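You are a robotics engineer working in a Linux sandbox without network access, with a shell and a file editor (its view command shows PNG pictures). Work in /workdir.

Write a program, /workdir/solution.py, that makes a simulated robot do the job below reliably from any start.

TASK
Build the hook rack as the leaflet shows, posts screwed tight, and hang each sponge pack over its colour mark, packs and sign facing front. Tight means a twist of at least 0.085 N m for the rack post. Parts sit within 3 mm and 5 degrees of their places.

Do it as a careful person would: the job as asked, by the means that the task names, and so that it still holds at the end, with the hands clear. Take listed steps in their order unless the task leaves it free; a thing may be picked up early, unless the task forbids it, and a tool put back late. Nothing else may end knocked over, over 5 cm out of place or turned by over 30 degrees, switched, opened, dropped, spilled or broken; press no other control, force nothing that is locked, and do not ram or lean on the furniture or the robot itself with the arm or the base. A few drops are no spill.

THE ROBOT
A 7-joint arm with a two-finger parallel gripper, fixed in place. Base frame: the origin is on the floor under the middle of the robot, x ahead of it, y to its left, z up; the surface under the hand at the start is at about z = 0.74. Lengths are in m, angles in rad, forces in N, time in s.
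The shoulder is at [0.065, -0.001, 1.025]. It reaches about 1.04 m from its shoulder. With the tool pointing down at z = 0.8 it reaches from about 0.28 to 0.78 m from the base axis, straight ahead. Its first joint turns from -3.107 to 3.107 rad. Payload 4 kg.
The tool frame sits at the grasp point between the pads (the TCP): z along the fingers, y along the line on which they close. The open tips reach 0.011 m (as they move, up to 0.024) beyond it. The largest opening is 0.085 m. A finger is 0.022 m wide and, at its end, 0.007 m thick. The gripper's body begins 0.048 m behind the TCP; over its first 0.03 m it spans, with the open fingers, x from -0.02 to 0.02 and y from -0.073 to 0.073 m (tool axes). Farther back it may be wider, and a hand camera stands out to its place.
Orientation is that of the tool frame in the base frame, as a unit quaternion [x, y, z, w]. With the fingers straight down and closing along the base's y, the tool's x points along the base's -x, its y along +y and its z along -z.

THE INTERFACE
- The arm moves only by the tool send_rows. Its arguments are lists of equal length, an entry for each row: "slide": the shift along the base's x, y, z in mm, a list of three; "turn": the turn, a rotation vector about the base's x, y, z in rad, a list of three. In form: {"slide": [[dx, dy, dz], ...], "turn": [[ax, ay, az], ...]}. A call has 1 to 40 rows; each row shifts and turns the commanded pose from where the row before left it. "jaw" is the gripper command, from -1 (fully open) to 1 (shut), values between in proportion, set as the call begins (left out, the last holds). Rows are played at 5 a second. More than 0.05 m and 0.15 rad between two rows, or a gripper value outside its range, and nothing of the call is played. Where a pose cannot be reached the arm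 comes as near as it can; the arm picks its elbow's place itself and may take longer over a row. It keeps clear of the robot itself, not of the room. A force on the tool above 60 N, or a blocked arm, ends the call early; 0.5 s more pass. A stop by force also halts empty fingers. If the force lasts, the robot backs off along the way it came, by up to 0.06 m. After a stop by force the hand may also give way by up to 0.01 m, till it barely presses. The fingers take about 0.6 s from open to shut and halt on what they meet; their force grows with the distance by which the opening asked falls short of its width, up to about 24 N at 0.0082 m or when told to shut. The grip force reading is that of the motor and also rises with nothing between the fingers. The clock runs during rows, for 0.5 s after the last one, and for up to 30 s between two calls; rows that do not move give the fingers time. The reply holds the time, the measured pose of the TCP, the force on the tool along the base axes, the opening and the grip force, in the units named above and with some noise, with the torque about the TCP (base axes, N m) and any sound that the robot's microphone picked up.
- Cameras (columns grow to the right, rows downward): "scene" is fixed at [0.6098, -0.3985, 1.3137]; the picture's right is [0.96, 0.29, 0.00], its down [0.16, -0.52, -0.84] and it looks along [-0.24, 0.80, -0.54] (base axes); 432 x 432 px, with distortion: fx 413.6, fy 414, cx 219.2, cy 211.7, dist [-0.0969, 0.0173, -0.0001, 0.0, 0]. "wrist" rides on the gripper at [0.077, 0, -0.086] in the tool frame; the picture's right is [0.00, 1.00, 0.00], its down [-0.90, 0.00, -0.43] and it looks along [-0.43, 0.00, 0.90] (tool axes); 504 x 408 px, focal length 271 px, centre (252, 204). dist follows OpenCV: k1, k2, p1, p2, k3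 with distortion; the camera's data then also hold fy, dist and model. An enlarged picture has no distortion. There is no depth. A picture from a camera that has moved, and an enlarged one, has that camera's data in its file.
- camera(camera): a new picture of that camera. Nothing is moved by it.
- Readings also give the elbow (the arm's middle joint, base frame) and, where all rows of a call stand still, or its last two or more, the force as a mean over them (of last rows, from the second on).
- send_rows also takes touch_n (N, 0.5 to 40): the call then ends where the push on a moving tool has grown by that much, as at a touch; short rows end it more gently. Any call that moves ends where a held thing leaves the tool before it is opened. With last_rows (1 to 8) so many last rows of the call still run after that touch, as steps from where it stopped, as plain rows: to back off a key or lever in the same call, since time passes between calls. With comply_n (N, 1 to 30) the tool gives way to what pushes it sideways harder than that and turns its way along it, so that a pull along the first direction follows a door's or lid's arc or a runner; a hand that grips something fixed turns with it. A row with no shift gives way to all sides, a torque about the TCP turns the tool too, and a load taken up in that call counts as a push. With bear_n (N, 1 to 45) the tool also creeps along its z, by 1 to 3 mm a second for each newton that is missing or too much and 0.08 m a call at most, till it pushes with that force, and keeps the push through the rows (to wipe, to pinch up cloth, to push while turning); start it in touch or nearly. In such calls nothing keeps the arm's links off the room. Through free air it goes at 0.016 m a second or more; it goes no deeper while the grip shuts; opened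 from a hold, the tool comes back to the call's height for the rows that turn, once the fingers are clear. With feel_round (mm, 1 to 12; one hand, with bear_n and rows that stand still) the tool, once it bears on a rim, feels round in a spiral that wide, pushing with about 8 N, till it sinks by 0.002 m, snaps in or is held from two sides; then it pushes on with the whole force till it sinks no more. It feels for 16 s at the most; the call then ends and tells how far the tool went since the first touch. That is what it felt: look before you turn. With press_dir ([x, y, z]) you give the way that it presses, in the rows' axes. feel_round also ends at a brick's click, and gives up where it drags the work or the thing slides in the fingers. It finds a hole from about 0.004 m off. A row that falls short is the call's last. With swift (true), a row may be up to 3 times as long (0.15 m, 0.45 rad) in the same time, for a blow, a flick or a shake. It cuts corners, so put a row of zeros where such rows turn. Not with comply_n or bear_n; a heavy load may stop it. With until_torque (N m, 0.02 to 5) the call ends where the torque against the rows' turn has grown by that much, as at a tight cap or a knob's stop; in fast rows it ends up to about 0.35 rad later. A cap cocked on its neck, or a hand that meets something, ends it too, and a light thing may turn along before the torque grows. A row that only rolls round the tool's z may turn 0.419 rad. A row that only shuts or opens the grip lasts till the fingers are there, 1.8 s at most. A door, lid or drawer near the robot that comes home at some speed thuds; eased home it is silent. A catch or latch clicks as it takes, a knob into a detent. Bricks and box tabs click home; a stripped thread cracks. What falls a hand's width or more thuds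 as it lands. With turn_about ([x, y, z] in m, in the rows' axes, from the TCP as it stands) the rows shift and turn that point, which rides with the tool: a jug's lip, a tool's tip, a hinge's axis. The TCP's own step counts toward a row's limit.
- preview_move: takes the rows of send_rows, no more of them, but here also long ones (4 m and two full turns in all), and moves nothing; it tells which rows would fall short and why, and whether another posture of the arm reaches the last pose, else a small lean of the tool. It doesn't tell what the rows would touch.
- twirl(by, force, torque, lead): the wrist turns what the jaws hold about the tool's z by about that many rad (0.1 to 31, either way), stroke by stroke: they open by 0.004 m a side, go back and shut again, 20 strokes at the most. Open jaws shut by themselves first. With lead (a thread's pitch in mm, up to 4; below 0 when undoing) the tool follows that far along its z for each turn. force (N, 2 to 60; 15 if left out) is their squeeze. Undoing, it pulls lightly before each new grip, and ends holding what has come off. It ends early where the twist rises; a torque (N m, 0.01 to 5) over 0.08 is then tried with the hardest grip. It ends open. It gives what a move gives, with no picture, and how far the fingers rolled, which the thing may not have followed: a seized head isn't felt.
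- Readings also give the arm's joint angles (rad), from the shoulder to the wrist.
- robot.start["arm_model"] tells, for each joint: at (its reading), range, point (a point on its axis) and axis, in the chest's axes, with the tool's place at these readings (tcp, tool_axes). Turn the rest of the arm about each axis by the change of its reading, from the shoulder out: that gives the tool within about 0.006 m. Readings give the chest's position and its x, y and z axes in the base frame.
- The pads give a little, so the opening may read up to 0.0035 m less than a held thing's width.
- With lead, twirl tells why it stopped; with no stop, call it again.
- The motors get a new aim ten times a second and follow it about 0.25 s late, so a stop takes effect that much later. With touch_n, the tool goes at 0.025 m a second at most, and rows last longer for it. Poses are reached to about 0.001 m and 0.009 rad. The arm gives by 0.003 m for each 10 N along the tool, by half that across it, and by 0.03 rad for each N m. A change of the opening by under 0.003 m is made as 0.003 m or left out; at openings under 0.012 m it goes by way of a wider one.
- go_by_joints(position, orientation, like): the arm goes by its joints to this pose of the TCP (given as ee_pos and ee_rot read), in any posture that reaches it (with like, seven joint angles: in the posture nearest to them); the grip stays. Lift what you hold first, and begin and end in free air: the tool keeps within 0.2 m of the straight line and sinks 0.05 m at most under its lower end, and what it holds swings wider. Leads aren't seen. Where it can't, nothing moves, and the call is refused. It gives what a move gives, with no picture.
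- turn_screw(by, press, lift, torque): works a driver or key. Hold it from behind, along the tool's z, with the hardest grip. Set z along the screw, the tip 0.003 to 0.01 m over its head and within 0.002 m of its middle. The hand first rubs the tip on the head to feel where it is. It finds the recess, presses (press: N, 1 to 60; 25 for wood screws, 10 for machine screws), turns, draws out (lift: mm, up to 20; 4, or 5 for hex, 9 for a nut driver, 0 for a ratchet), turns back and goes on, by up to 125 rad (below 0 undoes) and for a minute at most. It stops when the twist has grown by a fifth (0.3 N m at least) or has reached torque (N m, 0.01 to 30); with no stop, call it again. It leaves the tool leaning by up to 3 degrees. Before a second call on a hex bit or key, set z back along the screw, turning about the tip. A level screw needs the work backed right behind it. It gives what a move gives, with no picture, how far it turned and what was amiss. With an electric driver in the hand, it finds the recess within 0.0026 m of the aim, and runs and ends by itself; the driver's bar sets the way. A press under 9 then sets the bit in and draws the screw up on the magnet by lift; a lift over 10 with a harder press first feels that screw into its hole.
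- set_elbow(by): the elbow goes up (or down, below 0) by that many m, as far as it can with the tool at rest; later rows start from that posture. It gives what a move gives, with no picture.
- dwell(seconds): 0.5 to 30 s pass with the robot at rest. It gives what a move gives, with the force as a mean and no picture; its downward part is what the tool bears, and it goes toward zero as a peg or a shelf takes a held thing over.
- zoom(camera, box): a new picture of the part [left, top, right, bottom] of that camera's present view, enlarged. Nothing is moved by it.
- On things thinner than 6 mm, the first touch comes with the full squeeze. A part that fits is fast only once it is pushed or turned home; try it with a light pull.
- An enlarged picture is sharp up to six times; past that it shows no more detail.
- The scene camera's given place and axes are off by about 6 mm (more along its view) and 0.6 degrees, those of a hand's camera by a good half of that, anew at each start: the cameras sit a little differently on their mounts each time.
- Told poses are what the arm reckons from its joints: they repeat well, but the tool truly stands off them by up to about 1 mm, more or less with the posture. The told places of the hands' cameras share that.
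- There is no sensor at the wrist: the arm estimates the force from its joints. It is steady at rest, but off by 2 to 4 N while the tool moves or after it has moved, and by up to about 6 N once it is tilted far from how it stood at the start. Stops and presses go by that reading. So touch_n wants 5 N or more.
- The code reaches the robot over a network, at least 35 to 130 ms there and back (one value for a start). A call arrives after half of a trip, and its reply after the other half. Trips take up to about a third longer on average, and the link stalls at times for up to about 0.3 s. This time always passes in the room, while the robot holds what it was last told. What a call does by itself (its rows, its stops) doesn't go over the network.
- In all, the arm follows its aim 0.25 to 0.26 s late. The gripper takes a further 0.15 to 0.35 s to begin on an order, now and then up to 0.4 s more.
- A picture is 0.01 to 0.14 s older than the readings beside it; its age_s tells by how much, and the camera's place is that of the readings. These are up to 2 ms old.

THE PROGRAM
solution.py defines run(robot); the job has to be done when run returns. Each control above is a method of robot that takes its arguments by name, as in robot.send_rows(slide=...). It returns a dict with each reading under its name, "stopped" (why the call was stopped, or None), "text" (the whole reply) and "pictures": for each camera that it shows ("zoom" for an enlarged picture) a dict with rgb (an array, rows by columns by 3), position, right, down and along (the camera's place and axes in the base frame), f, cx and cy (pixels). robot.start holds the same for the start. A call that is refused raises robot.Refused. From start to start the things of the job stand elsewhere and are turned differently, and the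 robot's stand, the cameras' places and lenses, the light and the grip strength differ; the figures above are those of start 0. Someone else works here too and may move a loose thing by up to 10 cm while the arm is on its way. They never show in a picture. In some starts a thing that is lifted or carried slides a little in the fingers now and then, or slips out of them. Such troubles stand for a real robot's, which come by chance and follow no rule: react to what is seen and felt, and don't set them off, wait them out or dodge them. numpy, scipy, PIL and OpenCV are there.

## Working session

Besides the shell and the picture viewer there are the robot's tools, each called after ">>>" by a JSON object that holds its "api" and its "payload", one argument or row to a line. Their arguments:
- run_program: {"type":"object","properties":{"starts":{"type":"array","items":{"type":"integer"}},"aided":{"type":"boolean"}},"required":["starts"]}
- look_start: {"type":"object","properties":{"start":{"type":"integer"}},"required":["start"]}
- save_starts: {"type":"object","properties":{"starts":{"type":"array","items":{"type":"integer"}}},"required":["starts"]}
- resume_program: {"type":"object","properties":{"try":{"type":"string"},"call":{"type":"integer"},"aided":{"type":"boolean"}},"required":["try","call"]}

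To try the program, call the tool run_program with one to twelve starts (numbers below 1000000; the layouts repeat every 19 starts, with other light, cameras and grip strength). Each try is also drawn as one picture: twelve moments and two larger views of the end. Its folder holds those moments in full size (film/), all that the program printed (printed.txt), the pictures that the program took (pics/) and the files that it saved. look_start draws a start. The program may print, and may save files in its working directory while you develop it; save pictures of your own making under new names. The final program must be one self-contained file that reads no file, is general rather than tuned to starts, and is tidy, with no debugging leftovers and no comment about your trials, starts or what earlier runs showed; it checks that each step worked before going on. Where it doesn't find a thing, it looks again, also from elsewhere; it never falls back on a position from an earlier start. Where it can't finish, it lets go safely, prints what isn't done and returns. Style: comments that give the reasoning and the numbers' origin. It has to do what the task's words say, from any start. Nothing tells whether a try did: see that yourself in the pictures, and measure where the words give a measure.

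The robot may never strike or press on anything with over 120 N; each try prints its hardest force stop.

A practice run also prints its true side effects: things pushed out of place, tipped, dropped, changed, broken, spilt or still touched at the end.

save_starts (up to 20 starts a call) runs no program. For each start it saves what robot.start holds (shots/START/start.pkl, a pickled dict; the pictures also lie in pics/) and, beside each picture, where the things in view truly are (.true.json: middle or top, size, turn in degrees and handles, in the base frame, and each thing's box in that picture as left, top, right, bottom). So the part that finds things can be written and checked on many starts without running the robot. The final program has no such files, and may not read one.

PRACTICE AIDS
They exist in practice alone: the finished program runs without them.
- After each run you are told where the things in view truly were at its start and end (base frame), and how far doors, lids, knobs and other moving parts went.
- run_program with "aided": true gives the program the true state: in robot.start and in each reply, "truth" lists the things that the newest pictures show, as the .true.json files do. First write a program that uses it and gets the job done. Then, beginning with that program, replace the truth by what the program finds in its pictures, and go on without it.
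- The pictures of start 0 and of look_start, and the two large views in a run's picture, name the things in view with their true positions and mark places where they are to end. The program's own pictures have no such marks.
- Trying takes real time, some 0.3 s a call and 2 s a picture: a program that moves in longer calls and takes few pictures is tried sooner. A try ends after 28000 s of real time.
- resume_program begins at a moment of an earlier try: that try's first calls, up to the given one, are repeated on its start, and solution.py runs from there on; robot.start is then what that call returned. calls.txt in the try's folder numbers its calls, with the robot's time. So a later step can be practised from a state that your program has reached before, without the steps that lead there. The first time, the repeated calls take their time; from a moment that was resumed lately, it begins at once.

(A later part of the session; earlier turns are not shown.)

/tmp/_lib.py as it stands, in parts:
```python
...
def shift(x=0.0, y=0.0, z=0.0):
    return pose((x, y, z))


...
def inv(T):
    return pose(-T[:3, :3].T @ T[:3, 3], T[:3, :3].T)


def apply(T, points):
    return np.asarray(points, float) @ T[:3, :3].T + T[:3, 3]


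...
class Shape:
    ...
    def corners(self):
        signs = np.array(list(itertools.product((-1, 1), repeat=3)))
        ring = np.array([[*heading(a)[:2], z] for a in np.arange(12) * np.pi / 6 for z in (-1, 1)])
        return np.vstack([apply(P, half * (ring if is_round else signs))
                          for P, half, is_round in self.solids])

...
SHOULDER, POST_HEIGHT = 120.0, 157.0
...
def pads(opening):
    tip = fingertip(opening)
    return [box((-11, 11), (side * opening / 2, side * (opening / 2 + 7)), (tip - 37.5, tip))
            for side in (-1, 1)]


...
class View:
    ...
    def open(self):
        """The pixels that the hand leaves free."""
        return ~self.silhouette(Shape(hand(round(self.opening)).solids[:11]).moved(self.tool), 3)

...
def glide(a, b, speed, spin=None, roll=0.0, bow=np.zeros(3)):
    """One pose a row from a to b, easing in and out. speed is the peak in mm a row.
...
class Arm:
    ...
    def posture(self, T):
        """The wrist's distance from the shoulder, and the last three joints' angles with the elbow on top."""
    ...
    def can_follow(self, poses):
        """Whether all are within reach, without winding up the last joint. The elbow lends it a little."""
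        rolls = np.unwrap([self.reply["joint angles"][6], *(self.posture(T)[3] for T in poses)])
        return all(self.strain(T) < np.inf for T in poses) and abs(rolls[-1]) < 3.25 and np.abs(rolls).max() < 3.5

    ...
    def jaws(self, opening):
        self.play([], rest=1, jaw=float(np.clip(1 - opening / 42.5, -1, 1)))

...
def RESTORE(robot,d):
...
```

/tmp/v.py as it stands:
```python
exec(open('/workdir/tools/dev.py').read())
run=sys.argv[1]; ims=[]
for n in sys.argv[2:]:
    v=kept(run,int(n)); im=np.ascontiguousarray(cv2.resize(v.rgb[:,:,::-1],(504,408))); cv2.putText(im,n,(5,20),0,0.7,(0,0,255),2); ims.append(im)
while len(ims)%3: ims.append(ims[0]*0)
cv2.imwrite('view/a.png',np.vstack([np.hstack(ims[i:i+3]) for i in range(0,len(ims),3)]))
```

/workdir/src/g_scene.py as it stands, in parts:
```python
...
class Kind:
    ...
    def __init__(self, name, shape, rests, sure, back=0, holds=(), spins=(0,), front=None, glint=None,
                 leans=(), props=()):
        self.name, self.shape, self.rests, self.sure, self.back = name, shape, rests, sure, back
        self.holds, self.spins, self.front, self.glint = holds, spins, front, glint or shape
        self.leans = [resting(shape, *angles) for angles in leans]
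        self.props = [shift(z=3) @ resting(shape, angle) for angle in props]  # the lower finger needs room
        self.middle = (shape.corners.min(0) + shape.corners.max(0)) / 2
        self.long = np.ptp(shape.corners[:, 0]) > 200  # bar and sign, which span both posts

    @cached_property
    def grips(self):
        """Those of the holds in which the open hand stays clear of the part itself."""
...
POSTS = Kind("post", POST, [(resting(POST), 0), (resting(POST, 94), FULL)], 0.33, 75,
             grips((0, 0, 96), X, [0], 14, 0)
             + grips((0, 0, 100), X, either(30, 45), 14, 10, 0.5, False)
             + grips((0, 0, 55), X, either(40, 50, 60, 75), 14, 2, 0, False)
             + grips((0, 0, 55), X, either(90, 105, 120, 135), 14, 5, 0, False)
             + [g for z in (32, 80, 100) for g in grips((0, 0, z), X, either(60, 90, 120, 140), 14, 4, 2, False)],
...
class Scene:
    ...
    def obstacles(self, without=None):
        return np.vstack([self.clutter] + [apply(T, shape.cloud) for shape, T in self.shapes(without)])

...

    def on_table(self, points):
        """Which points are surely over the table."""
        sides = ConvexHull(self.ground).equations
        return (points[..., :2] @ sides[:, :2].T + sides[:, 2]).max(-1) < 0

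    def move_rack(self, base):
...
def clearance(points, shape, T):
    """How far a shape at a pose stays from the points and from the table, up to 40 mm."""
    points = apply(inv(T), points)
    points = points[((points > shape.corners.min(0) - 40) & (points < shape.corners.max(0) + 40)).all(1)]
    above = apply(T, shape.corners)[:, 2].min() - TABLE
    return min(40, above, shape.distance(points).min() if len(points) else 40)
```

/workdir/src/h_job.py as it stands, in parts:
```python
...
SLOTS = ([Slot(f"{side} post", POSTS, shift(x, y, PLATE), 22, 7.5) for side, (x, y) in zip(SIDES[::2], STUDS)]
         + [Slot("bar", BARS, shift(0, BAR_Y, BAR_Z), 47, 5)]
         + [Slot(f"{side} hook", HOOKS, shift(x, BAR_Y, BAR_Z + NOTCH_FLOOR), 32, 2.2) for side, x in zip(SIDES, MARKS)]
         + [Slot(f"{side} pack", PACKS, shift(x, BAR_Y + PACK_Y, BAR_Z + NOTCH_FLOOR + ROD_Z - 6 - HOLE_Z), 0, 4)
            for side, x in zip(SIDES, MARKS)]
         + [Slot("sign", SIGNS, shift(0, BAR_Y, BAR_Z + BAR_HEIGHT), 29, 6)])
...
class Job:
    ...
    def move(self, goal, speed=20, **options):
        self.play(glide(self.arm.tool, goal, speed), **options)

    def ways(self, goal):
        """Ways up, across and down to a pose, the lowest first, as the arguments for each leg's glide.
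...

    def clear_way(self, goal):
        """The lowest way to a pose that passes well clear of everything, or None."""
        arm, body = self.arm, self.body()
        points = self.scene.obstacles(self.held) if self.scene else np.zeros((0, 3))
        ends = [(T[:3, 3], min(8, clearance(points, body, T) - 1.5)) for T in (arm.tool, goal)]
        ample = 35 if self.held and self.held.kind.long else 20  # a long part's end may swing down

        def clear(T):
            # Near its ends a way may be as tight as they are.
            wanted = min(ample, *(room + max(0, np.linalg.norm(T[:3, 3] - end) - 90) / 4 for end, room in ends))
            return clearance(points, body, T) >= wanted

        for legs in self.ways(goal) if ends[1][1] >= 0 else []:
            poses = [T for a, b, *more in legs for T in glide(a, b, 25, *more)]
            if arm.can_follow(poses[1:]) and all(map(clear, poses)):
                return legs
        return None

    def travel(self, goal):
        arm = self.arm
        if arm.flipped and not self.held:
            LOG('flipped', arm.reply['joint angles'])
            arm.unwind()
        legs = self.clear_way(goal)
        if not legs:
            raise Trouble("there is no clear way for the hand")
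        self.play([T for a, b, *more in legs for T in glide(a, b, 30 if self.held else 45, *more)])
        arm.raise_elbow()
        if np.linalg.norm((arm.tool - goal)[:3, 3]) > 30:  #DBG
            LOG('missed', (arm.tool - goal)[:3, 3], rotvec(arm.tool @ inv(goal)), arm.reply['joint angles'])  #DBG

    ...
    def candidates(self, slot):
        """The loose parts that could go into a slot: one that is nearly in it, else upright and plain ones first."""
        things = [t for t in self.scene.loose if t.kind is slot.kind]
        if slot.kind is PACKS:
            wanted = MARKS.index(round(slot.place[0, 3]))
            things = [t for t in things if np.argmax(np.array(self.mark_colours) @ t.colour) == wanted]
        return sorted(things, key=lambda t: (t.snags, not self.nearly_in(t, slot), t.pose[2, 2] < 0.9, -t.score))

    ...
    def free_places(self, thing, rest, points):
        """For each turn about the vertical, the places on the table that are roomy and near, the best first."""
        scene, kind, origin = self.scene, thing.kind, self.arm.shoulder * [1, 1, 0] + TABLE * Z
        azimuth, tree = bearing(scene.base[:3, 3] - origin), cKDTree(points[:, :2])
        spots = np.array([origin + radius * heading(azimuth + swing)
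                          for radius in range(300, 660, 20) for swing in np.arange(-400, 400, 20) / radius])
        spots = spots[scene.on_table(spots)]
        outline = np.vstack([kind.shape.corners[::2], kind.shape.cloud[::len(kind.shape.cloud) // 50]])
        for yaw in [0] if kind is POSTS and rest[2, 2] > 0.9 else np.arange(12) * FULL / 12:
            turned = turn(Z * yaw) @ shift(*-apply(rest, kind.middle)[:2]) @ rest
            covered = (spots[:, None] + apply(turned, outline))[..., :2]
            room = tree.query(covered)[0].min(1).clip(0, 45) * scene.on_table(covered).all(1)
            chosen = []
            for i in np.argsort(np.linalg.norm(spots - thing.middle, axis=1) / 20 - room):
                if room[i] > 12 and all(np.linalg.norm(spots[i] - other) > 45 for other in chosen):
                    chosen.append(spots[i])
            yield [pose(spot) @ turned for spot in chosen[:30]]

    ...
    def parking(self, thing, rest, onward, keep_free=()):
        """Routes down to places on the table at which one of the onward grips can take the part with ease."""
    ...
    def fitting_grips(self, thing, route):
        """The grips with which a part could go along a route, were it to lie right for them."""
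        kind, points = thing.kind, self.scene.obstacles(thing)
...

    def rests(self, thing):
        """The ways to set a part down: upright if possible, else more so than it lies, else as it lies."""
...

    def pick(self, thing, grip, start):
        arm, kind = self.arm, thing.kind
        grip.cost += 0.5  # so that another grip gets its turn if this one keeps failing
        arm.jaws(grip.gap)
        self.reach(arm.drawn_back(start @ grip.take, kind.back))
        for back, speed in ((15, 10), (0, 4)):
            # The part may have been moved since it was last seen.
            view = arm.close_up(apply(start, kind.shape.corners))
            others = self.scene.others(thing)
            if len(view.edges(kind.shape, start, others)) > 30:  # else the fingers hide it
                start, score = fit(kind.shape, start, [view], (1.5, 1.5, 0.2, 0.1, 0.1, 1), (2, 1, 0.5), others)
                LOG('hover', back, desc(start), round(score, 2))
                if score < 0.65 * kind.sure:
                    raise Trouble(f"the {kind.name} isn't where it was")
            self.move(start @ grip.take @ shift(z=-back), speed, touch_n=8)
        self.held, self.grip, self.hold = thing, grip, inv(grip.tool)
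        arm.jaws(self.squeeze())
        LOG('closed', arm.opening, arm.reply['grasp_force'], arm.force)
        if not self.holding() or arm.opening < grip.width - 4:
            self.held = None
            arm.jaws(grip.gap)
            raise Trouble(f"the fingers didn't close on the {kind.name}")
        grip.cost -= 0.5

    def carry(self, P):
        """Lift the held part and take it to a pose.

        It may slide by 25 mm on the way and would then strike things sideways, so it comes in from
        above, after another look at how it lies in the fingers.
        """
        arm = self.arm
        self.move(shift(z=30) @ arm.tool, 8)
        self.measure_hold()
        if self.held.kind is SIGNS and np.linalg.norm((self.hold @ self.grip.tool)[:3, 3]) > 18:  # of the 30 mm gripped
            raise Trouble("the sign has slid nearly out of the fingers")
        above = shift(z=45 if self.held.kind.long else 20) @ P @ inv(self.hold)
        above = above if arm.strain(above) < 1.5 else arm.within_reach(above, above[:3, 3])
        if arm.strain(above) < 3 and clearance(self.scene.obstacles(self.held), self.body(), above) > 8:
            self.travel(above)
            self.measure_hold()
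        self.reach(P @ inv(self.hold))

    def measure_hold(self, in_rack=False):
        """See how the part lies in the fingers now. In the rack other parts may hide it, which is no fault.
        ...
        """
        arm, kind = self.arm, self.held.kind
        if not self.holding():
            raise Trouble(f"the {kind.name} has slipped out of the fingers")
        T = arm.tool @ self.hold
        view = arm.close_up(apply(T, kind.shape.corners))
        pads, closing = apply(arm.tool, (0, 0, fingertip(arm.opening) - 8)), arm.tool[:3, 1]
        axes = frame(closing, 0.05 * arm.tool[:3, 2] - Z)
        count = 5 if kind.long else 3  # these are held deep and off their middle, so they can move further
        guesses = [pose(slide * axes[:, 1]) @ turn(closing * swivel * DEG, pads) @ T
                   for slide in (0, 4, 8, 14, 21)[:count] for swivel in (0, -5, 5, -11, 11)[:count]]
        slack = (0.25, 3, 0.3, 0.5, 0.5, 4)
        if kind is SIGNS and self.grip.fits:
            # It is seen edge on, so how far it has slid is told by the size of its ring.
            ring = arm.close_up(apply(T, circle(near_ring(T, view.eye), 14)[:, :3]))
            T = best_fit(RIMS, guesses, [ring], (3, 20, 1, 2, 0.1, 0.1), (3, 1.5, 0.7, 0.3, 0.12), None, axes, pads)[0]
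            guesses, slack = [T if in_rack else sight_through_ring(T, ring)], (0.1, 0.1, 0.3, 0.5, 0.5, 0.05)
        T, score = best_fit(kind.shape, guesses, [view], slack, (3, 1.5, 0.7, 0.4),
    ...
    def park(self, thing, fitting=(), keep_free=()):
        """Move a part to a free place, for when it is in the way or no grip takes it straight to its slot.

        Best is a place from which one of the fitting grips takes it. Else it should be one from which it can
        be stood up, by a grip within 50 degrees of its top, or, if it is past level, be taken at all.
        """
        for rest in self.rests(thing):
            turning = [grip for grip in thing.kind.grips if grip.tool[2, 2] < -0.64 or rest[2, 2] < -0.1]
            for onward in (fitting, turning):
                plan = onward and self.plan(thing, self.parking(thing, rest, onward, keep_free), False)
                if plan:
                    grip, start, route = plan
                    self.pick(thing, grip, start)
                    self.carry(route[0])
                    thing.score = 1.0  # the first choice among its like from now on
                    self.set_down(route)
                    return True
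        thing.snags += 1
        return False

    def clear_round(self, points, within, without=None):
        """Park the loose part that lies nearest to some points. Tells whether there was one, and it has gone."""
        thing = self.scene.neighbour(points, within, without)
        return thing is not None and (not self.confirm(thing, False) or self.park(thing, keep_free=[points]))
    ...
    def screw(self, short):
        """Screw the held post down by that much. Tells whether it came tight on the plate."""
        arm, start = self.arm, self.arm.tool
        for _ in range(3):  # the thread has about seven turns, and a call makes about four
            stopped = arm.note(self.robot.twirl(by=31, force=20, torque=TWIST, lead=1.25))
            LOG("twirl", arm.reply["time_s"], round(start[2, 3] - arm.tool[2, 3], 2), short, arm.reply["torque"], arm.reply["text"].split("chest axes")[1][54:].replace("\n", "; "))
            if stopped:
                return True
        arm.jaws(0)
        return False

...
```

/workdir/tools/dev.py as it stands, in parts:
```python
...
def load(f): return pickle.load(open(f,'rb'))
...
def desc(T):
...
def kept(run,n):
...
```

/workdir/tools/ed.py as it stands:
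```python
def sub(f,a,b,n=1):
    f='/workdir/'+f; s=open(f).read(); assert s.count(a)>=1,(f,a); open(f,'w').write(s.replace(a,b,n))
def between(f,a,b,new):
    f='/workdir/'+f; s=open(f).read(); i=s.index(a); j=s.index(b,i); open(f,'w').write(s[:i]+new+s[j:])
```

>>> {"api": "run_program", "payload": {
  "starts": [13,15,17,0,4,8],
  "aided": true
}}

```text
start 13: the program ran to its end; ended at 286 s after 107 calls; force stops 0; side effects: none; picture: runs/029_start13/film.png
truly, at the start (base frame, m): hook rack base middle [0.518, 0.343, 0.751], turned -52.0 degrees; notched bar middle [0.414, 0.141, 0.749], turned -45.0 degrees; saddle hook middle [0.55, 0.099, 0.771], turned -48.0 degrees; saddle hook middle [0.58, 0.065, 0.771], turned -48.0 degrees; saddle hook middle [0.611, 0.032, 0.771], turned -48.0 degrees; pink sponge pack middle [0.326, 0.475, 0.785], turned 87.0 degrees; orange sponge pack middle [0.454, 0.582, 0.785], turned -67.0 degrees; purple sponge pack middle [0.244, 0.335, 0.785], turned -33.0 degrees; hook rack sign middle [0.371, 0.327, 0.766], turned 135.0 degrees; rack post middle [0.687, 0.216, 0.75], turned 33.0 degrees; rack post middle [0.805, 0.191, 0.818], turned 115.0 degrees; hook holder middle [0.596, 0.08, 0.76], turned -48.0 degrees; hook rack leaflet middle [0.719, 0.574, 0.873], turned -52.0 degrees
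truly, at the end (base frame, m): hook rack base middle [0.518, 0.343, 0.751], turned -52.0 degrees; notched bar middle [0.414, 0.141, 0.749], turned -45.0 degrees; saddle hook middle [0.55, 0.099, 0.771], turned -48.0 degrees; saddle hook middle [0.58, 0.065, 0.771], turned -48.0 degrees; saddle hook middle [0.611, 0.032, 0.771], turned -48.0 degrees; pink sponge pack middle [0.326, 0.475, 0.785], turned 87.0 degrees; orange sponge pack middle [0.454, 0.582, 0.785], turned -67.0 degrees; purple sponge pack middle [0.244, 0.335, 0.785], turned -33.0 degrees; hook rack sign middle [0.371, 0.327, 0.766], turned 135.0 degrees; rack post middle [0.687, 0.216, 0.75], turned 33.0 degrees; rack post middle [0.47, 0.463, 0.831], turned -179.0 degrees; hook rack leaflet middle [0.719, 0.574, 0.873], turned -52.0 degrees; address label middle [0.285, 0.653, 0.815], turned -45.0 degrees; label feeder middle [0.33, 0.697, 0.777], turned -45.0 degrees; mascara box middle [0.177, 0.601, 0.751], turned -45.0 degrees; face powder box middle [0.11, 0.52, 0.752], turned -45.0 degrees
truly, parts that move: brown carton back top flap turns from 90 (shut) to 0 (open) degrees: 0 at the start, 0 to 0 on the way, 0 at the end; brown carton right top flap turns from 90 (shut) to 0 (open) degrees: -0 at the start, -0 to -0 on the way, -0 at the end; brown carton right wall turns from 90 (shut) to 0 (open) degrees: 2 at the start, 2 to 2 on the way, 2 at the end; brown carton right bottom flap turns from 90 (shut) to 0 (open) degrees: -0 at the start, -0 to -0 on the way, -0 at the end; brown carton back bottom flap turns from 90 (shut) to 0 (open) degrees: 0 at the start, 0 to 0 on the way, 0 at the end
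lution.py", line 1517, in close_ups
    for out, aside, pitch in [(-60, 90 * side, 15), (-60, -90 * side, 15)] + [(90, 0, 0)] * extra:
                                                                             ~~~~~~~~~~~~~^~~~~~~
TypeError: can't multiply sequence by non-int of type 'numpy.bool'

start 15: the program ran to its end; ended at 362 s after 141 calls; force stops 0; side effects: hr post0 on the floor; picture: runs/029_start15/film.png
truly, at the start (base frame, m): hook rack base middle [0.513, 0.345, 0.751], turned -39.0 degrees; notched bar middle [0.371, 0.213, 0.749], turned -37.0 degrees; saddle hook middle [0.538, 0.082, 0.771], turned -58.0 degrees; saddle hook middle [0.562, 0.043, 0.771], turned -58.0 degrees; saddle hook middle [0.585, 0.005, 0.771], turned -58.0 degrees; pink sponge pack middle [0.33, 0.461, 0.785], turned -64.0 degrees; orange sponge pack middle [0.372, 0.556, 0.785], turned 102.0 degrees; purple sponge pack middle [0.25, 0.363, 0.785], turned -53.0 degrees; hook rack sign middle [0.418, 0.283, 0.766], turned -43.0 degrees; rack post middle [0.733, 0.289, 0.818], turned 113.0 degrees; rack post middle [0.708, 0.126, 0.818], turned 158.0 degrees; face powder box middle [0.11, 0.52, 0.752], turned -45.0 degrees; address label middle [0.285, 0.653, 0.815], turned -45.0 degrees; mascara box middle [0.177, 0.601, 0.751], turned -45.0 degrees; label feeder middle [0.33, 0.697, 0.777], turned -45.0 degrees
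truly, at the end (base frame, m): hook rack base middle [0.513, 0.345, 0.751], turned -39.0 degrees; notched bar middle [0.357, 0.205, 0.749], turned -42.0 degrees; saddle hook middle [0.538, 0.082, 0.771], turned -58.0 degrees; saddle hook middle [0.562, 0.043, 0.771], turned -58.0 degrees; saddle hook middle [0.585, 0.005, 0.771], turned -58.0 degrees; pink sponge pack middle [0.33, 0.461, 0.785], turned -64.0 degrees; orange sponge pack middle [0.372, 0.556, 0.785], turned 102.0 degrees; purple sponge pack middle [0.25, 0.363, 0.785], turned -53.0 degrees; hook rack sign middle [0.418, 0.283, 0.766], turned -43.0 degrees; rack post middle [0.099, -0.16, 0.056], turned -52.0 degrees; rack post middle [0.437, 0.45, 0.831], turned 159.0 degrees; address label middle [0.285, 0.653, 0.815], turned -45.0 degrees; hook rack leaflet middle [0.657, 0.609, 0.873], turned -49.0 degrees; label feeder middle [0.33, 0.697, 0.777], turned -45.0 degrees; mascara box middle [0.177, 0.601, 0.751], turned -45.0 degrees; face powder box middle [0.11, 0.52, 0.752], turned -45.0 degrees
truly, parts that move: brown carton right top flap turns from 90 (shut) to 0 (open) degrees: -0 at the start, -0 to -0 on the way, -0 at the end; brown carton back top flap turns from 90 (shut) to 0 (open) degrees: 0 at the start, 0 to 0 on the way, 0 at the end; brown carton right bottom flap turns from 90 (shut) to 0 (open) degrees: -0 at the start, -0 to -0 on the way, -0 at the end; brown carton back bottom flap turns from 90 (shut) to 0 (open) degrees: 0 at the start, 0 to 0 on the way, 0 at the end
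Setback: the post doesn't lie in the fingers as it should
Setback: the arm fell short of a pose
lution.py", line 1517, in close_ups
    for out, aside, pitch in [(-60, 90 * side, 15), (-60, -90 * side, 15)] + [(90, 0, 0)] * extra:
                                                                             ~~~~~~~~~~~~~^~~~~~~
TypeError: can't multiply sequence by non-int of type 'numpy.bool'

start 17: the program ran to its end; ended at 303 s after 105 calls; force stops 0; side effects: none; picture: runs/029_start17/film.png
truly, at the start (base frame, m): hook rack base middle [0.494, 0.395, 0.751], turned -35.0 degrees; notched bar middle [0.331, 0.287, 0.749], turned -44.0 degrees; saddle hook middle [0.492, 0.178, 0.746], turned -135.0 degrees; saddle hook middle [0.558, 0.117, 0.771], turned -54.0 degrees; saddle hook middle [0.584, 0.08, 0.771], turned -54.0 degrees; pink sponge pack middle [0.297, 0.489, 0.785], turned -37.0 degrees; orange sponge pack middle [0.333, 0.54, 0.785], turned -65.0 degrees; purple sponge pack middle [0.184, 0.398, 0.785], turned -48.0 degrees; hook rack sign middle [0.405, 0.3, 0.766], turned -45.0 degrees; rack post middle [0.699, 0.293, 0.818], turned 105.0 degrees; rack post middle [0.677, 0.225, 0.75], turned 171.0 degrees; label feeder middle [0.294, 0.733, 0.777], turned -45.0 degrees; hook rack leaflet middle [0.696, 0.571, 0.873], turned -29.0 degrees; hook holder middle [0.575, 0.13, 0.76], turned -54.0 degrees
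truly, at the end (base frame, m): hook rack base middle [0.493, 0.395, 0.751], turned -35.0 degrees; notched bar middle [0.331, 0.287, 0.749], turned -44.0 degrees; saddle hook middle [0.492, 0.178, 0.746], turned -135.0 degrees; saddle hook middle [0.558, 0.117, 0.771], turned -54.0 degrees; saddle hook middle [0.584, 0.08, 0.771], turned -54.0 degrees; pink sponge pack middle [0.297, 0.489, 0.785], turned -37.0 degrees; orange sponge pack middle [0.333, 0.54, 0.785], turned -65.0 degrees; purple sponge pack middle [0.184, 0.398, 0.785], turned -48.0 degrees; hook rack sign middle [0.405, 0.3, 0.766], turned -45.0 degrees; rack post middle [0.41, 0.495, 0.831], turned 31.0 degrees; rack post middle [0.677, 0.225, 0.75], turned 171.0 degrees; address label middle [0.25, 0.688, 0.815], turned -45.0 degrees; hook rack leaflet middle [0.696, 0.571, 0.873], turned -29.0 degrees; label feeder middle [0.294, 0.733, 0.777], turned -45.0 degrees; mascara box middle [0.141, 0.636, 0.751], turned -45.0 degrees; face powder box middle [0.074, 0.555, 0.752], turned -45.0 degrees
truly, parts that move: brown carton back top flap turns from 90 (shut) to 0 (open) degrees: 0 at the start, 0 to 0 on the way, 0 at the end; brown carton back wall turns from 90 (shut) to 0 (open) degrees: 178 at the start, 178 to 178 on the way, 178 at the end; brown carton back bottom flap turns from 90 (shut) to 0 (open) degrees: 0 at the start, 0 to 0 on the way, 0 at the end; brown carton right top flap turns from 90 (shut) to 0 (open) degrees: -0 at the start, -0 to -0 on the way, -0 at the end; brown carton right wall turns from 90 (shut) to 0 (open) degrees: 2 at the start, 2 to 2 on the way, 2 at the end; brown carton right bottom flap turns from 90 (shut) to 0 (open) degrees: -0 at the start, -0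 to -0 on the way, -0 at the end
lution.py", line 1517, in close_ups
    for out, aside, pitch in [(-60, 90 * side, 15), (-60, -90 * side, 15)] + [(90, 0, 0)] * extra:
                                                                             ~~~~~~~~~~~~~^~~~~~~
TypeError: can't multiply sequence by non-int of type 'numpy.bool'

start 0: the program ran to its end; ended at 246 s after 83 calls; force stops 0; side effects: none; picture: runs/029_start0/film.png
truly, at the start (base frame, m): hook rack base middle [0.454, 0.356, 0.751], turned -54.0 degrees; notched bar middle [0.325, 0.207, 0.749], turned -48.0 degrees; saddle hook middle [0.518, 0.135, 0.771], turned -49.0 degrees; saddle hook middle [0.547, 0.101, 0.771], turned -49.0 degrees; saddle hook middle [0.576, 0.067, 0.771], turned -49.0 degrees; pink sponge pack middle [0.285, 0.487, 0.785], turned -48.0 degrees; orange sponge pack middle [0.426, 0.595, 0.785], turned -80.0 degrees; purple sponge pack middle [0.184, 0.34, 0.785], turned -29.0 degrees; hook rack sign middle [0.375, 0.274, 0.766], turned -41.0 degrees; rack post middle [0.63, 0.217, 0.75], turned -93.0 degrees; rack post middle [0.666, 0.153, 0.818], turned 148.0 degrees; face powder box middle [0.039, 0.52, 0.752], turned -45.0 degrees; address label middle [0.214, 0.653, 0.815], turned -45.0 degrees; mascara box middle [0.106, 0.601, 0.751], turned -45.0 degrees; label feeder middle [0.259, 0.697, 0.777], turned -45.0 degrees; brown carton right bottom flap middle [-0.048, 0.638, 0.744], turned to -0.0 degrees (shut 90.0, open 0.0)
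truly, at the end (base frame, m): hook rack base middle [0.455, 0.356, 0.751], turned -54.0 degrees; notched bar middle [0.325, 0.207, 0.749], turned -48.0 degrees; saddle hook middle [0.518, 0.135, 0.771], turned -49.0 degrees; saddle hook middle [0.547, 0.101, 0.771], turned -49.0 degrees; saddle hook middle [0.576, 0.067, 0.771], turned -49.0 degrees; pink sponge pack middle [0.285, 0.487, 0.785], turned -48.0 degrees; orange sponge pack middle [0.426, 0.595, 0.785], turned -80.0 degrees; purple sponge pack middle [0.184, 0.34, 0.785], turned -29.0 degrees; hook rack sign middle [0.375, 0.274, 0.766], turned -41.0 degrees; rack post middle [0.63, 0.217, 0.75], turned -93.0 degrees; rack post middle [0.409, 0.478, 0.831], turned -173.0 degrees; hook rack leaflet middle [0.674, 0.47, 0.873], turned -50.0 degrees; address label middle [0.214, 0.653, 0.815], turned -45.0 degrees; label feeder middle [0.259, 0.697, 0.777], turned -45.0 degrees; mascara box middle [0.106, 0.601, 0.751], turned -45.0 degrees; face powder box middle [0.039, 0.52, 0.752], turned -45.0 degrees
truly, parts that move: brown carton right bottom flap turns from 90 (shut) to 0 (open) degrees: -0 at the start, -0 to -0 on the way, -0 at the end; brown carton right top flap turns from 90 (shut) to 0 (open) degrees: -0 at the start, -0 to -0 on the way, -0 at the end; brown carton back bottom flap turns from 90 (shut) to 0 (open) degrees: 0 at the start, 0 to 0 on the way, 0 at the end
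lution.py", line 1517, in close_ups
    for out, aside, pitch in [(-60, 90 * side, 15), (-60, -90 * side, 15)] + [(90, 0, 0)] * extra:
                                                                             ~~~~~~~~~~~~~^~~~~~~
TypeError: can't multiply sequence by non-int of type 'numpy.bool'

start 4: the program ran to its end; ended at 251 s after 87 calls; force stops 0; side effects: none; picture: runs/029_start4/film.png
truly, at the start (base frame, m): hook rack base middle [0.438, 0.414, 0.751], turned -62.0 degrees; notched bar middle [0.326, 0.189, 0.749], turned 144.0 degrees; saddle hook middle [0.495, 0.164, 0.771], turned -27.0 degrees; saddle hook middle [0.535, 0.144, 0.771], turned -27.0 degrees; saddle hook middle [0.575, 0.123, 0.771], turned -27.0 degrees; pink sponge pack middle [0.205, 0.46, 0.785], turned -62.0 degrees; orange sponge pack middle [0.319, 0.592, 0.785], turned -52.0 degrees; purple sponge pack middle [0.147, 0.418, 0.785], turned -38.0 degrees; hook rack sign middle [0.359, 0.295, 0.766], turned -47.0 degrees; rack post middle [0.652, 0.315, 0.818], turned 141.0 degrees; rack post middle [0.601, 0.236, 0.818], turned 148.0 degrees; hook holder middle [0.545, 0.163, 0.76], turned -27.0 degrees; lip balm middle [0.643, 0.014, 0.773], turned -45.0 degrees; wrapped soap middle [0.59, -0.039, 0.765], turned -45.0 degrees; face cream jar middle [0.694, 0.065, 0.762], turned -45.0 degrees; roll-on perfume middle [0.742, 0.113, 0.78], turned -45.0 degrees
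truly, at the end (base frame, m): hook rack base middle [0.438, 0.415, 0.751], turned -63.0 degrees; notched bar middle [0.326, 0.189, 0.749], turned 144.0 degrees; saddle hook middle [0.495, 0.164, 0.771], turned -27.0 degrees; saddle hook middle [0.535, 0.144, 0.771], turned -27.0 degrees; saddle hook middle [0.575, 0.123, 0.771], turned -27.0 degrees; pink sponge pack middle [0.205, 0.46, 0.785], turned -62.0 degrees; orange sponge pack middle [0.319, 0.592, 0.785], turned -52.0 degrees; purple sponge pack middle [0.147, 0.418, 0.785], turned -38.0 degrees; hook rack sign middle [0.359, 0.295, 0.766], turned -47.0 degrees; rack post middle [0.652, 0.315, 0.818], turned 141.0 degrees; rack post middle [0.411, 0.542, 0.831], turned -176.0 degrees; hook rack leaflet middle [0.596, 0.631, 0.873], turned -52.0 degrees; address label middle [0.179, 0.688, 0.815], turned -45.0 degrees; label feeder middle [0.223, 0.733, 0.777], turned -45.0 degrees; mascara box middle [0.071, 0.636, 0.751], turned -45.0 degrees; hook holder middle [0.545, 0.163, 0.76], turned -27.0 degrees
truly, parts that move: brown carton back top flap turns from 90 (shut) to 0 (open) degrees: 0 at the start, 0 to 0 on the way, 0 at the end; brown carton right top flap turns from 90 (shut) to 0 (open) degrees: -0 at the start, -0 to -0 on the way, -0 at the end; brown carton right wall turns from 90 (shut) to 0 (open) degrees: 2 at the start, 2 to 2 on the way, 2 at the end; brown carton back bottom flap turns from 90 (shut) to 0 (open) degrees: 0 at the start, 0 to 0 on the way, 0 at the end; brown carton right bottom flap turns from 90 (shut) to 0 (open) degrees: -0 at the start, -0 to -0 on the way, -0 at the end
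lution.py", line 1517, in close_ups
    for out, aside, pitch in [(-60, 90 * side, 15), (-60, -90 * side, 15)] + [(90, 0, 0)] * extra:
                                                                             ~~~~~~~~~~~~~^~~~~~~
TypeError: can't multiply sequence by non-int of type 'numpy.bool'

start 8: the program ran to its end; ended at 367 s after 140 calls; force stops 0; side effects: none; picture: runs/029_start8/film.png
truly, at the start (base frame, m): hook rack base middle [0.468, 0.451, 0.751], turned -48.0 degrees; notched bar middle [0.433, 0.191, 0.749], turned 131.0 degrees; saddle hook middle [0.54, 0.224, 0.771], turned -45.0 degrees; saddle hook middle [0.572, 0.192, 0.771], turned -45.0 degrees; saddle hook middle [0.604, 0.16, 0.771], turned -45.0 degrees; pink sponge pack middle [0.32, 0.584, 0.785], turned -69.0 degrees; orange sponge pack middle [0.341, 0.65, 0.785], turned -59.0 degrees; purple sponge pack middle [0.219, 0.492, 0.785], turned -47.0 degrees; hook rack sign middle [0.346, 0.371, 0.766], turned -44.0 degrees; rack post middle [0.649, 0.32, 0.75], turned -76.0 degrees; rack post middle [0.701, 0.28, 0.75], turned -11.0 degrees; hook holder middle [0.588, 0.207, 0.76], turned -45.0 degrees; wrapped soap middle [0.661, 0.032, 0.765], turned -45.0 degrees; lip balm middle [0.714, 0.085, 0.773], turned -45.0 degrees
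truly, at the end (base frame, m): hook rack base middle [0.468, 0.451, 0.751], turned -48.0 degrees; notched bar middle [0.433, 0.191, 0.749], turned 131.0 degrees; saddle hook middle [0.54, 0.224, 0.771], turned -45.0 degrees; saddle hook middle [0.572, 0.192, 0.771], turned -45.0 degrees; saddle hook middle [0.604, 0.16, 0.771], turned -45.0 degrees; pink sponge pack middle [0.32, 0.584, 0.785], turned -69.0 degrees; orange sponge pack middle [0.341, 0.65, 0.785], turned -59.0 degrees; purple sponge pack middle [0.219, 0.492, 0.785], turned -47.0 degrees; hook rack sign middle [0.346, 0.371, 0.766], turned -44.0 degrees; rack post middle [0.649, 0.32, 0.75], turned -76.0 degrees; rack post middle [0.41, 0.568, 0.831], turned 150.0 degrees; address label middle [0.25, 0.759, 0.815], turned -45.0 degrees; hook rack leaflet middle [0.692, 0.583, 0.873], turned -39.0 degrees; label feeder middle [0.294, 0.803, 0.777], turned -45.0 degrees; mascara box middle [0.141, 0.707, 0.751], turned -45.0 degrees; face powder box middle [0.074, 0.626, 0.752], turned -45.0 degrees
truly, parts that move: brown carton right wall turns from 90 (shut) to 0 (open) degrees: 2 at the start, 2 to 2 on the way, 2 at the end; brown carton right bottom flap turns from 90 (shut) to 0 (open) degrees: -0 at the start, -0 to -0 on the way, -0 at the end; brown carton back bottom flap turns from 90 (shut) to 0 (open) degrees: 0 at the start, 0 to 0 on the way, 0 at the end
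lution.py", line 1517, in close_ups
    for out, aside, pitch in [(-60, 90 * side, 15), (-60, -90 * side, 15)] + [(90, 0, 0)] * extra:
                                                                             ~~~~~~~~~~~~~^~~~~~~
TypeError: can't multiply sequence by non-int of type 'numpy.bool'
```

```bash
cd /workdir && sed -i 's/self.long = np.ptp(shape.corners\[:, 0\]) > 200/self.long = bool(np.ptp(shape.corners[:, 0]) > 200)/' src/g_scene.py && grep -vE "^ |Traceback" runs/029_start15/log.txt | sed 's/stopped in row//' | cut -c1-200 | head -50; cat runs/029_start15/printed.txt | head -5; ls runs/029_start15 | grep v00[5-9] | tr '\n' ' '
```

```text
[22] elbow 1.8 [1.593, 0.841, 0.897, 1.342, -0.007, 1.248, -1.66] [1.363, 0.731, 0.412, 1.33, 0.34, 1.293, -1.934] [0.  0.1 0.3]
[25] mount [-6.34 -1.66 -5.58] [ 0.12 -6.27  0.56] [513.1 345.1 740.1] yaw -38.5 z[-0.  0.  1.] 0.871410483589907
[53] elbow 1.6 [0.731, 0.237, -0.922, 1.798, 0.55, 1.056, -1.208] [1.021, 0.171, -0.545, 1.806, 0.426, 1.004, -1.093] [ 0.5 -0.2  0. ]
[57] stock sign418,283,766:0.81 bar371,213,749:0.79 pack250,363,785:0.79 pack372,556,785:0.78 pack331,461,785:0.71 post734,289,819:0.70 post708,126,819:0.69 holder581,55,760:0.65 hook562,44,770:0.64 h
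[57] SNAP 0 0 time 65.1
[63] close post [733.8 289.3 740.1] yaw 38.6 z[-0. -0.  1.] 0.54 [-0.08  0.16 -0.29]
[63] plan post True inf None
[63] plan post False 2.12 (14, 30, array([ 0.  , -0.5 , -0.87]), array([674.17,  -0.56,   1.13,  -1.66]), array([530.62,   0.01,   1.36,   0.02]))
[66] hover 15 [734.1 289.5 740.1] yaw 173.6 z[-0. -0.  1.] 0.59
[68] hover 0 [734.1 289.5 740.2] yaw 173.6 z[-0. -0.  1.] 0.66
[70] closed 14.1 35.6 [-1.4  2.8  3.5]
[72] hold [ 0.15 -0.1   0.28] [-0.16 -0.2   0.08] 0.63
[74] hold [ 1.77 -0.18  3.35] [-0.1  -3.04  0.04] 0.13
[74] TROUBLE the post doesn't lie in the fingers as it should 
[77] stopped [386.3 171.9 881.3] [-3.5  1.2  1.1] 8.0  7: the force on the tool changed by as much as was asked; the commanded pos None
[79] SNAP 0 1 time 130.5
[86] close post [708.2 126.4 739.9] yaw 37.8 z[-0. -0.  1.] 0.54 [-0.22  0.19 -0.29]
[86] plan post True 0.02 (14, 30, array([ 0.,  0., -1.]), array([675.45,  -0.  ,   1.31,  -0.06]), array([608.21,   0.  ,   1.13,   0.02]))
[89] hover 15 [708.1 126.2 739.9] yaw 97.8 z[-0. -0.  1.] 0.6
[91] hover 0 [707.8 126.3 739.9] yaw 97.8 z[-0. -0.  1.] 0.57
[93] closed 14.1 35.6 [-1.4  2.8  1.9]
[95] hold [ 0.02 -0.02 -0.51] [-0.38  0.13 -0.02] 0.56
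[97] hold [0.03 0.03 0.16] [ 0.27  0.9  -0.03] 0.27
[99] missed [0.23 1.73 4.15] [ 0.01 -0.01 -0.  ] [0.653, 0.84, -0.485, 1.145, 0.384, 1.244, -0.225]
[99] TROUBLE the arm fell short of a pose 
[102] stopped [682.7 155.1 885.1] [-2.4  2.3  0.7] 8.0  10: the force on the tool changed by as much as was asked; the commanded po None
[104] SNAP 0 2 time 179.9
[111] close post [380.8 168.3 738.7] yaw -60.1 z[0.   0.02 1.  ] 0.1 [ 0.62  1.01 -1.42]
[111] stock sign418,283,766:0.78 pack250,363,785:0.79 pack372,556,785:0.78 pack331,461,785:0.71 post682,155,819:0.54 holder581,55,760:0.65 hook562,44,770:0.64 hook539,82,770:0.62 hook586,5,770:0.58 ba
[120] close post [681.5 154.1 740. ] yaw 104.7 z[-0. -0.  1.] 0.56 [-1.07 -0.74 -0.04]
[120] plan post True 0.01 (14, 30, array([ 0.,  0., -1.]), array([655.89,  -0.  ,   1.24,   0.01]), array([608.21,   0.  ,   1.13,   0.02]))
[123] hover 15 [681.6 154.1 740. ] yaw -75.3 z[-0. -0.  1.] 0.58
[125] hover 0 [681.5 154.1 740. ] yaw -75.3 z[-0. -0.  1.] 0.58
[127] closed 14.1 35.9 [0.3 0.9 0.2]
[129] hold [-0.07 -0.1  -1.21] [-0.15  0.04 -0.  ] 0.61
[131] hold [-0.06 -0.29 -0.2 ] [-0.08  0.39  0.  ] 0.57
[133] hold [-0.03  0.04 -0.18] [-0.1   0.31  0.  ] 0.55
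[134] rack [-0.12 -0.42 -0.35] -0.01 0.86
[135] stopped [437.  450.2 877.3] [-1.8  2.6  1.3] 14.1  12: the force on the tool changed by as much as was asked; the commanded po None
[136] hold [ 0.36 -0.06  9.34] [-0.18 -2.44  0.01] 0.57
[136] short 6.41 4.57 [-1.8  2.6  1.3] 14.1
[137] twirl 296.0 3.3 6.408714504815783 [-0.55, -0.31, 0.19] fingers rolled: 15.708; strokes: 6
[138] twirl 355.2 4.1 6.408714504815783 [-0.39, -0.38, 0.05] fingers rolled: 8.762; strokes: 6; stopped: the twist at the wrist rose to the torque asked for
TypeError: can't multiply sequence by non-int of type 'numpy.bool'

Setback: the post doesn't lie in the fingers as it should
Setback: the arm fell short of a pose
lution.py", line 1517, in close_ups
    for out, aside, pitch in [(-60, 90 * side, 15), (-60, -90 * side, 15)] + [(90, 0, 0)] * extra:
                                                                             ~~~~~~~~~~~~~^~~~~~~
v0051.pkl v0057.pkl v0059.pkl v0060.pkl v0062.pkl v0063.pkl v0066.pkl v0068.pkl v0072.pkl v0074.pkl v0082.pkl v0083.pkl v0085.pkl v0086.pkl v0089.pkl v0091.pkl v0095.pkl v0097.pkl 
```

```bash
cd /workdir && python3 /tmp/v.py 029_start15 72 74 82 95 97 107; sed -n '70,104p' runs/029_start15/calls.txt | cut -c1-160
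```

```text
70 110.2 s send_rows
71 112.3 s send_rows
72 112.4 s zoom
73 119.6 s send_rows
74 119.7 s zoom
75 121.8 s send_rows
76 123.2 s send_rows
77 125.3 s send_rows
78 126.5 s send_rows
79 130.5 s send_rows
80 132.0 s send_rows
81 135.9 s send_rows
82 135.9 s camera
83 136.1 s zoom
84 138.9 s send_rows
85 139.0 s camera
86 139.1 s zoom
87 141.8 s send_rows
88 144.4 s send_rows
89 144.5 s zoom
90 148.1 s send_rows
91 148.2 s zoom
92 150.5 s send_rows
93 151.9 s send_rows
94 154.1 s send_rows
95 154.1 s zoom
96 160.2 s send_rows
97 160.3 s zoom
98 162.1 s send_rows
99 163.8 s send_rows
100 170.9 s send_rows
101 172.1 s send_rows
102 174.7 s send_rows
103 175.9 s send_rows
104 179.9 s send_rows
```

View /workdir/view/a.png

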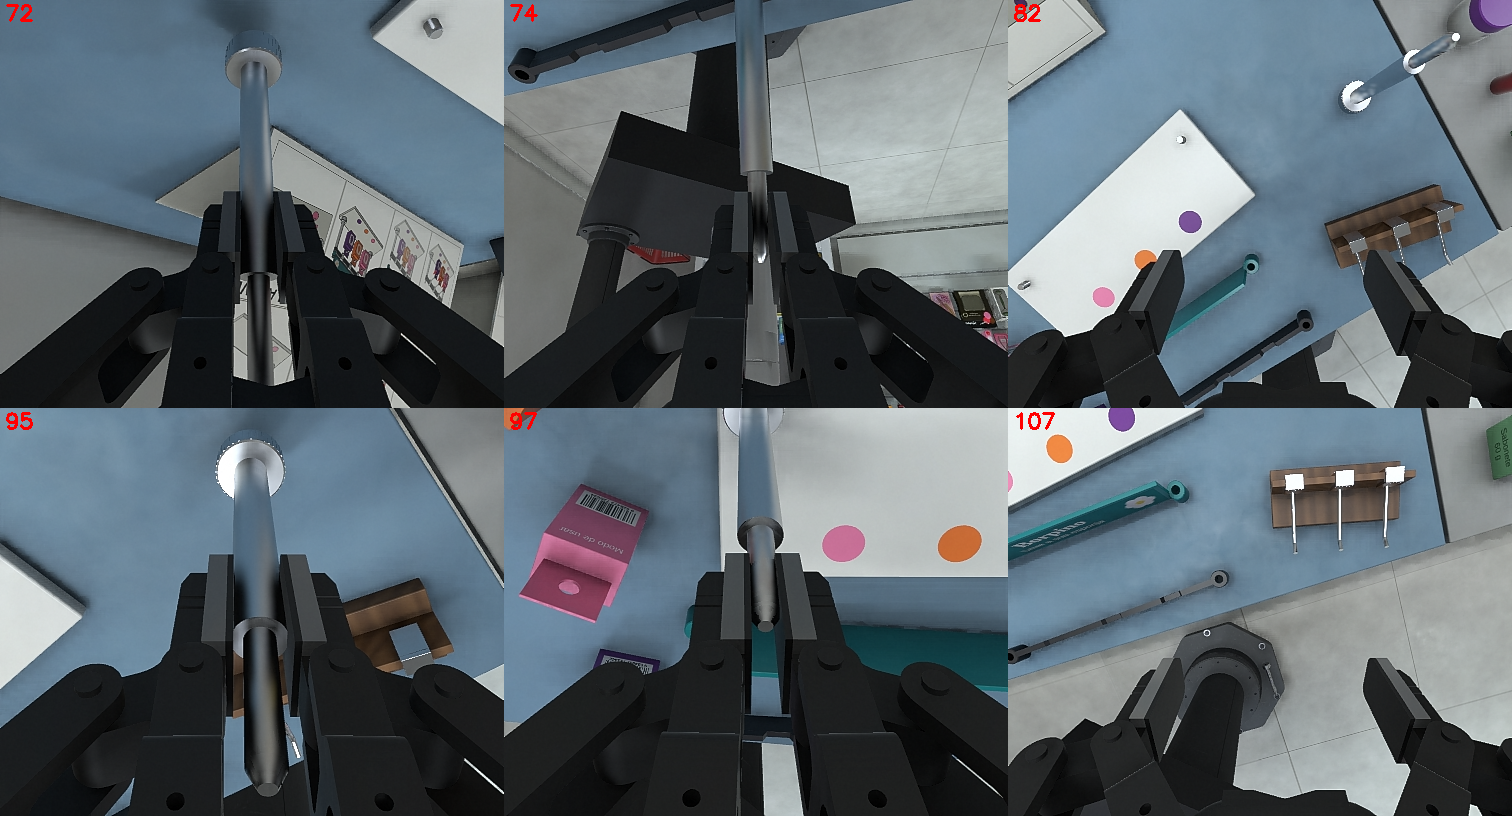

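```bash
cd /workdir && cat > /tmp/e4.py <<'E'
exec(open('/workdir/tools/ed.py').read())
sub('src/h_job.py',"""        count = 5 if kind.long else 3  # these are held deep and off their middle, so they can move further
""","""        count = 5 if kind.long or self.by_pin() else 3  # these can move further without falling out
        if self.by_pin():
            T = shift(z=min(0, pads[2] - 8 - apply(T, Z * SHOULDER)[2])) @ T
""")
sub('src/h_job.py',"""    def pick(self, thing""","""    def by_pin(self):
        \"\"\"Whether a post has slid so far that the fingers have shut on its 8 mm pin.\"\"\"
        return self.held.kind is POSTS and self.arm.opening < 11

    def pick(self, thing""")
between('src/h_job.py','    def clear_way(self, goal):','    def travel(self','''    def clear_way(self, goal):
        """The lowest way to a pose that passes well clear of everything, or None.

        If it can, it also leaves room for the held part to slide or swing down in the fingers.
        """
        arm, body = self.arm, self.body()
        points = self.scene.obstacles(self.held) if self.scene else np.zeros((0, 3))
        ends = [(T[:3, 3], min(8, clearance(points, body, T) - 1.5)) for T in (arm.tool, goal)]
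        if ends[1][1] < 0:
            return None

        def clear(T, sag):
            # Near its ends a way may be as tight as they are.
            wanted = min(20, *(room + max(0, np.linalg.norm(T[:3, 3] - end) - 90) / 4 for end, room in ends))
            sag = min(sag, *(np.linalg.norm(T[:2, 3] - end[:2]) for end, _ in ends))
            return clearance(points, body, T) >= wanted and all(
                clearance(points, self.held.kind.shape, shift(z=-by) @ T @ self.hold) > 2 for by in np.arange(sag, 10, -15))

        for sag in (self.held.kind.sag, 0) if self.held else (0,):
            for legs in self.ways(goal):
                poses = [T for a, b, *more in legs for T in glide(a, b, 25, *more)]
                if arm.can_follow(poses[1:]) and all(clear(T, sag) for T in poses):
                    return legs
        return None

''')
sub('src/g_scene.py',"""  # bar and sign, which span both posts
""","""  # bar and sign, which span both posts
        # How much lower it may come to hang, and still be held: posts, bar and sign have the length for more.
        self.sag = 40 if np.ptp(shape.corners, axis=0).max() > 150 else 20
""")
sub('src/h_job.py',"""        It may slide by 25 mm on the way and would then strike things sideways, so it comes in from
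        above, after another look at how it lies in the fingers.""","""        It may slide down on the way and would then strike things sideways, so it comes in from
        above, after another look at how it lies in the fingers.""")
sub('src/h_job.py',"shift(z=45 if self.held.kind.long else 20) @ P","shift(z=self.held.kind.sag) @ P")
sub('src/h_job.py',"""        arm, start = self.arm, self.arm.tool
        for _ in range(3):""","""        arm, start, slid = self.arm, self.arm.tool, self.by_pin()
        for _ in range(3):""")
sub('src/h_job.py',"""                return True
        arm.jaws(0)
""","""                return True
            if slid:  # it stands on its thread now, and its shaft gives the better purchase
                arm.jaws(self.grip.gap)
                self.move(arm.tool @ shift(z=(self.hold @ self.grip.tool)[2, 3]), 4, touch_n=8)
                self.hold, slid = inv(self.grip.tool), False
        arm.jaws(0)
""")
sub('src/g_scene.py','''    def on_table(self, points):
        """Which points are surely over the table."""
        sides = ConvexHull(self.ground).equations
        return (points[..., :2] @ sides[:, :2].T + sides[:, 2]).max(-1) < 0
''','''    def inland(self, points):
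        """How far points lie within what is surely table."""
        sides = ConvexHull(self.ground).equations
        return -(points[..., :2] @ sides[:, :2].T + sides[:, 2]).max(-1)

    def on_table(self, points):
        return self.inland(points) > 0
''')
sub('src/h_job.py',"""        outline = np.vstack([kind.shape.corners[::2]""","""        # Should it slip or topple there, it is not to go over the table's edge.
        costs = np.linalg.norm(spots - thing.middle, axis=1) / 20 - scene.inland(spots).clip(0, 120) / 4
        outline = np.vstack([kind.shape.corners[::2]""")
sub('src/h_job.py',"np.argsort(np.linalg.norm(spots - thing.middle, axis=1) / 20 - room)","np.argsort(costs - room)")
E
python3 /tmp/e4.py; cat > /tmp/t15.py <<'E'
exec(open('/workdir/tools/dev.py').read())
for snap,n,m in (('snap0',72,74),('snap0_1',95,97)):
    job=RESTORE(None,load(f'runs/029_start15/{snap}.pkl')); sc=job.scene; arm=job.arm
    slot=SLOTS[0]; v=kept('029_start15',n); arm.tool=v.tool; arm.opening=14
    t=min(job.candidates(slot),key=lambda t:np.linalg.norm((t.middle-v.tool[:3,3])[:2]))
    route=job.route(slot)
    plan=job.plan(t,[route],True) or job.plan(t,job.parking(t,job.rests(t)[0],job.fitting_grips(t,route)),False)
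    g,start,r=plan; print('to',r[-1][:3,3],sc.inland(r[-1][:3,3]))
    g=min(POSTS.grips,key=lambda h:abs(h.tool[2,3]-g.tool[2,3])+50*np.linalg.norm(h.tool[2,:3]-v.tool[2,:3]))
    job.held=t; job.grip=g; job.hold=inv(g.tool)
    arm.reply={'joint angles':[0]*6+[arm.posture(arm.tool)[3]]}
    t0=time.time(); L=job.clear_way(shift(z=40)@r[0]@g.tool); print([l[1][:3,3] for l in L],L[1][2:],time.time()-t0)
    v=kept('029_start15',m); arm.tool=v.tool; arm.opening=8; arm.close_up=lambda p:v
    job.measure_hold(); print(desc(job.held.pose))
E
python3 /tmp/t15.py
```

```text
plan post True inf None
plan post False 2.12 (14, 30, array([ 0.  , -0.5 , -0.87]), array([673.43,   0.55,   1.12,   1.67]), array([530.62,   0.01,   1.36,   0.02]))
to [378.57 167.47 740.  ] 16.722498304850035
[array([733.21, 282.25, 917.54]), array([384.84, 171.09, 917.54]), array([384.84, 171.09, 917.54])] (np.float64(2.2023467851750134), 0, array([ 15.2 , -47.63,  -0.  ])) 0.7471027374267578
hold [25.44 -1.27 34.64] [ 1.07 10.41 -0.68] 0.4
[396.16 183.07 743.55] yaw -60.26 z[-0.15 -0.12  0.98]
plan post True 0.02 (14, 30, array([ 0.,  0., -1.]), array([676.18,  -0.  ,   1.32,  -0.06]), array([608.21,   0.  ,   1.13,   0.02]))
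to [437.12 450.32 752.1 ] 186.67778186061776
[array([707.83, 126.07, 934.58]), array([437.11, 450.32, 934.58]), array([437.11, 450.32, 934.58])] (np.float64(-2.38136984011391), 0, array([ 0.,  0., -0.])) 1.5249783992767334
hold [ 4.45  0.24 27.91] [ 0.04 10.52 -0.01] 0.51
[450.35 469.28 767.22] yaw -38.61 z[-0.11 -0.14  0.98]
```

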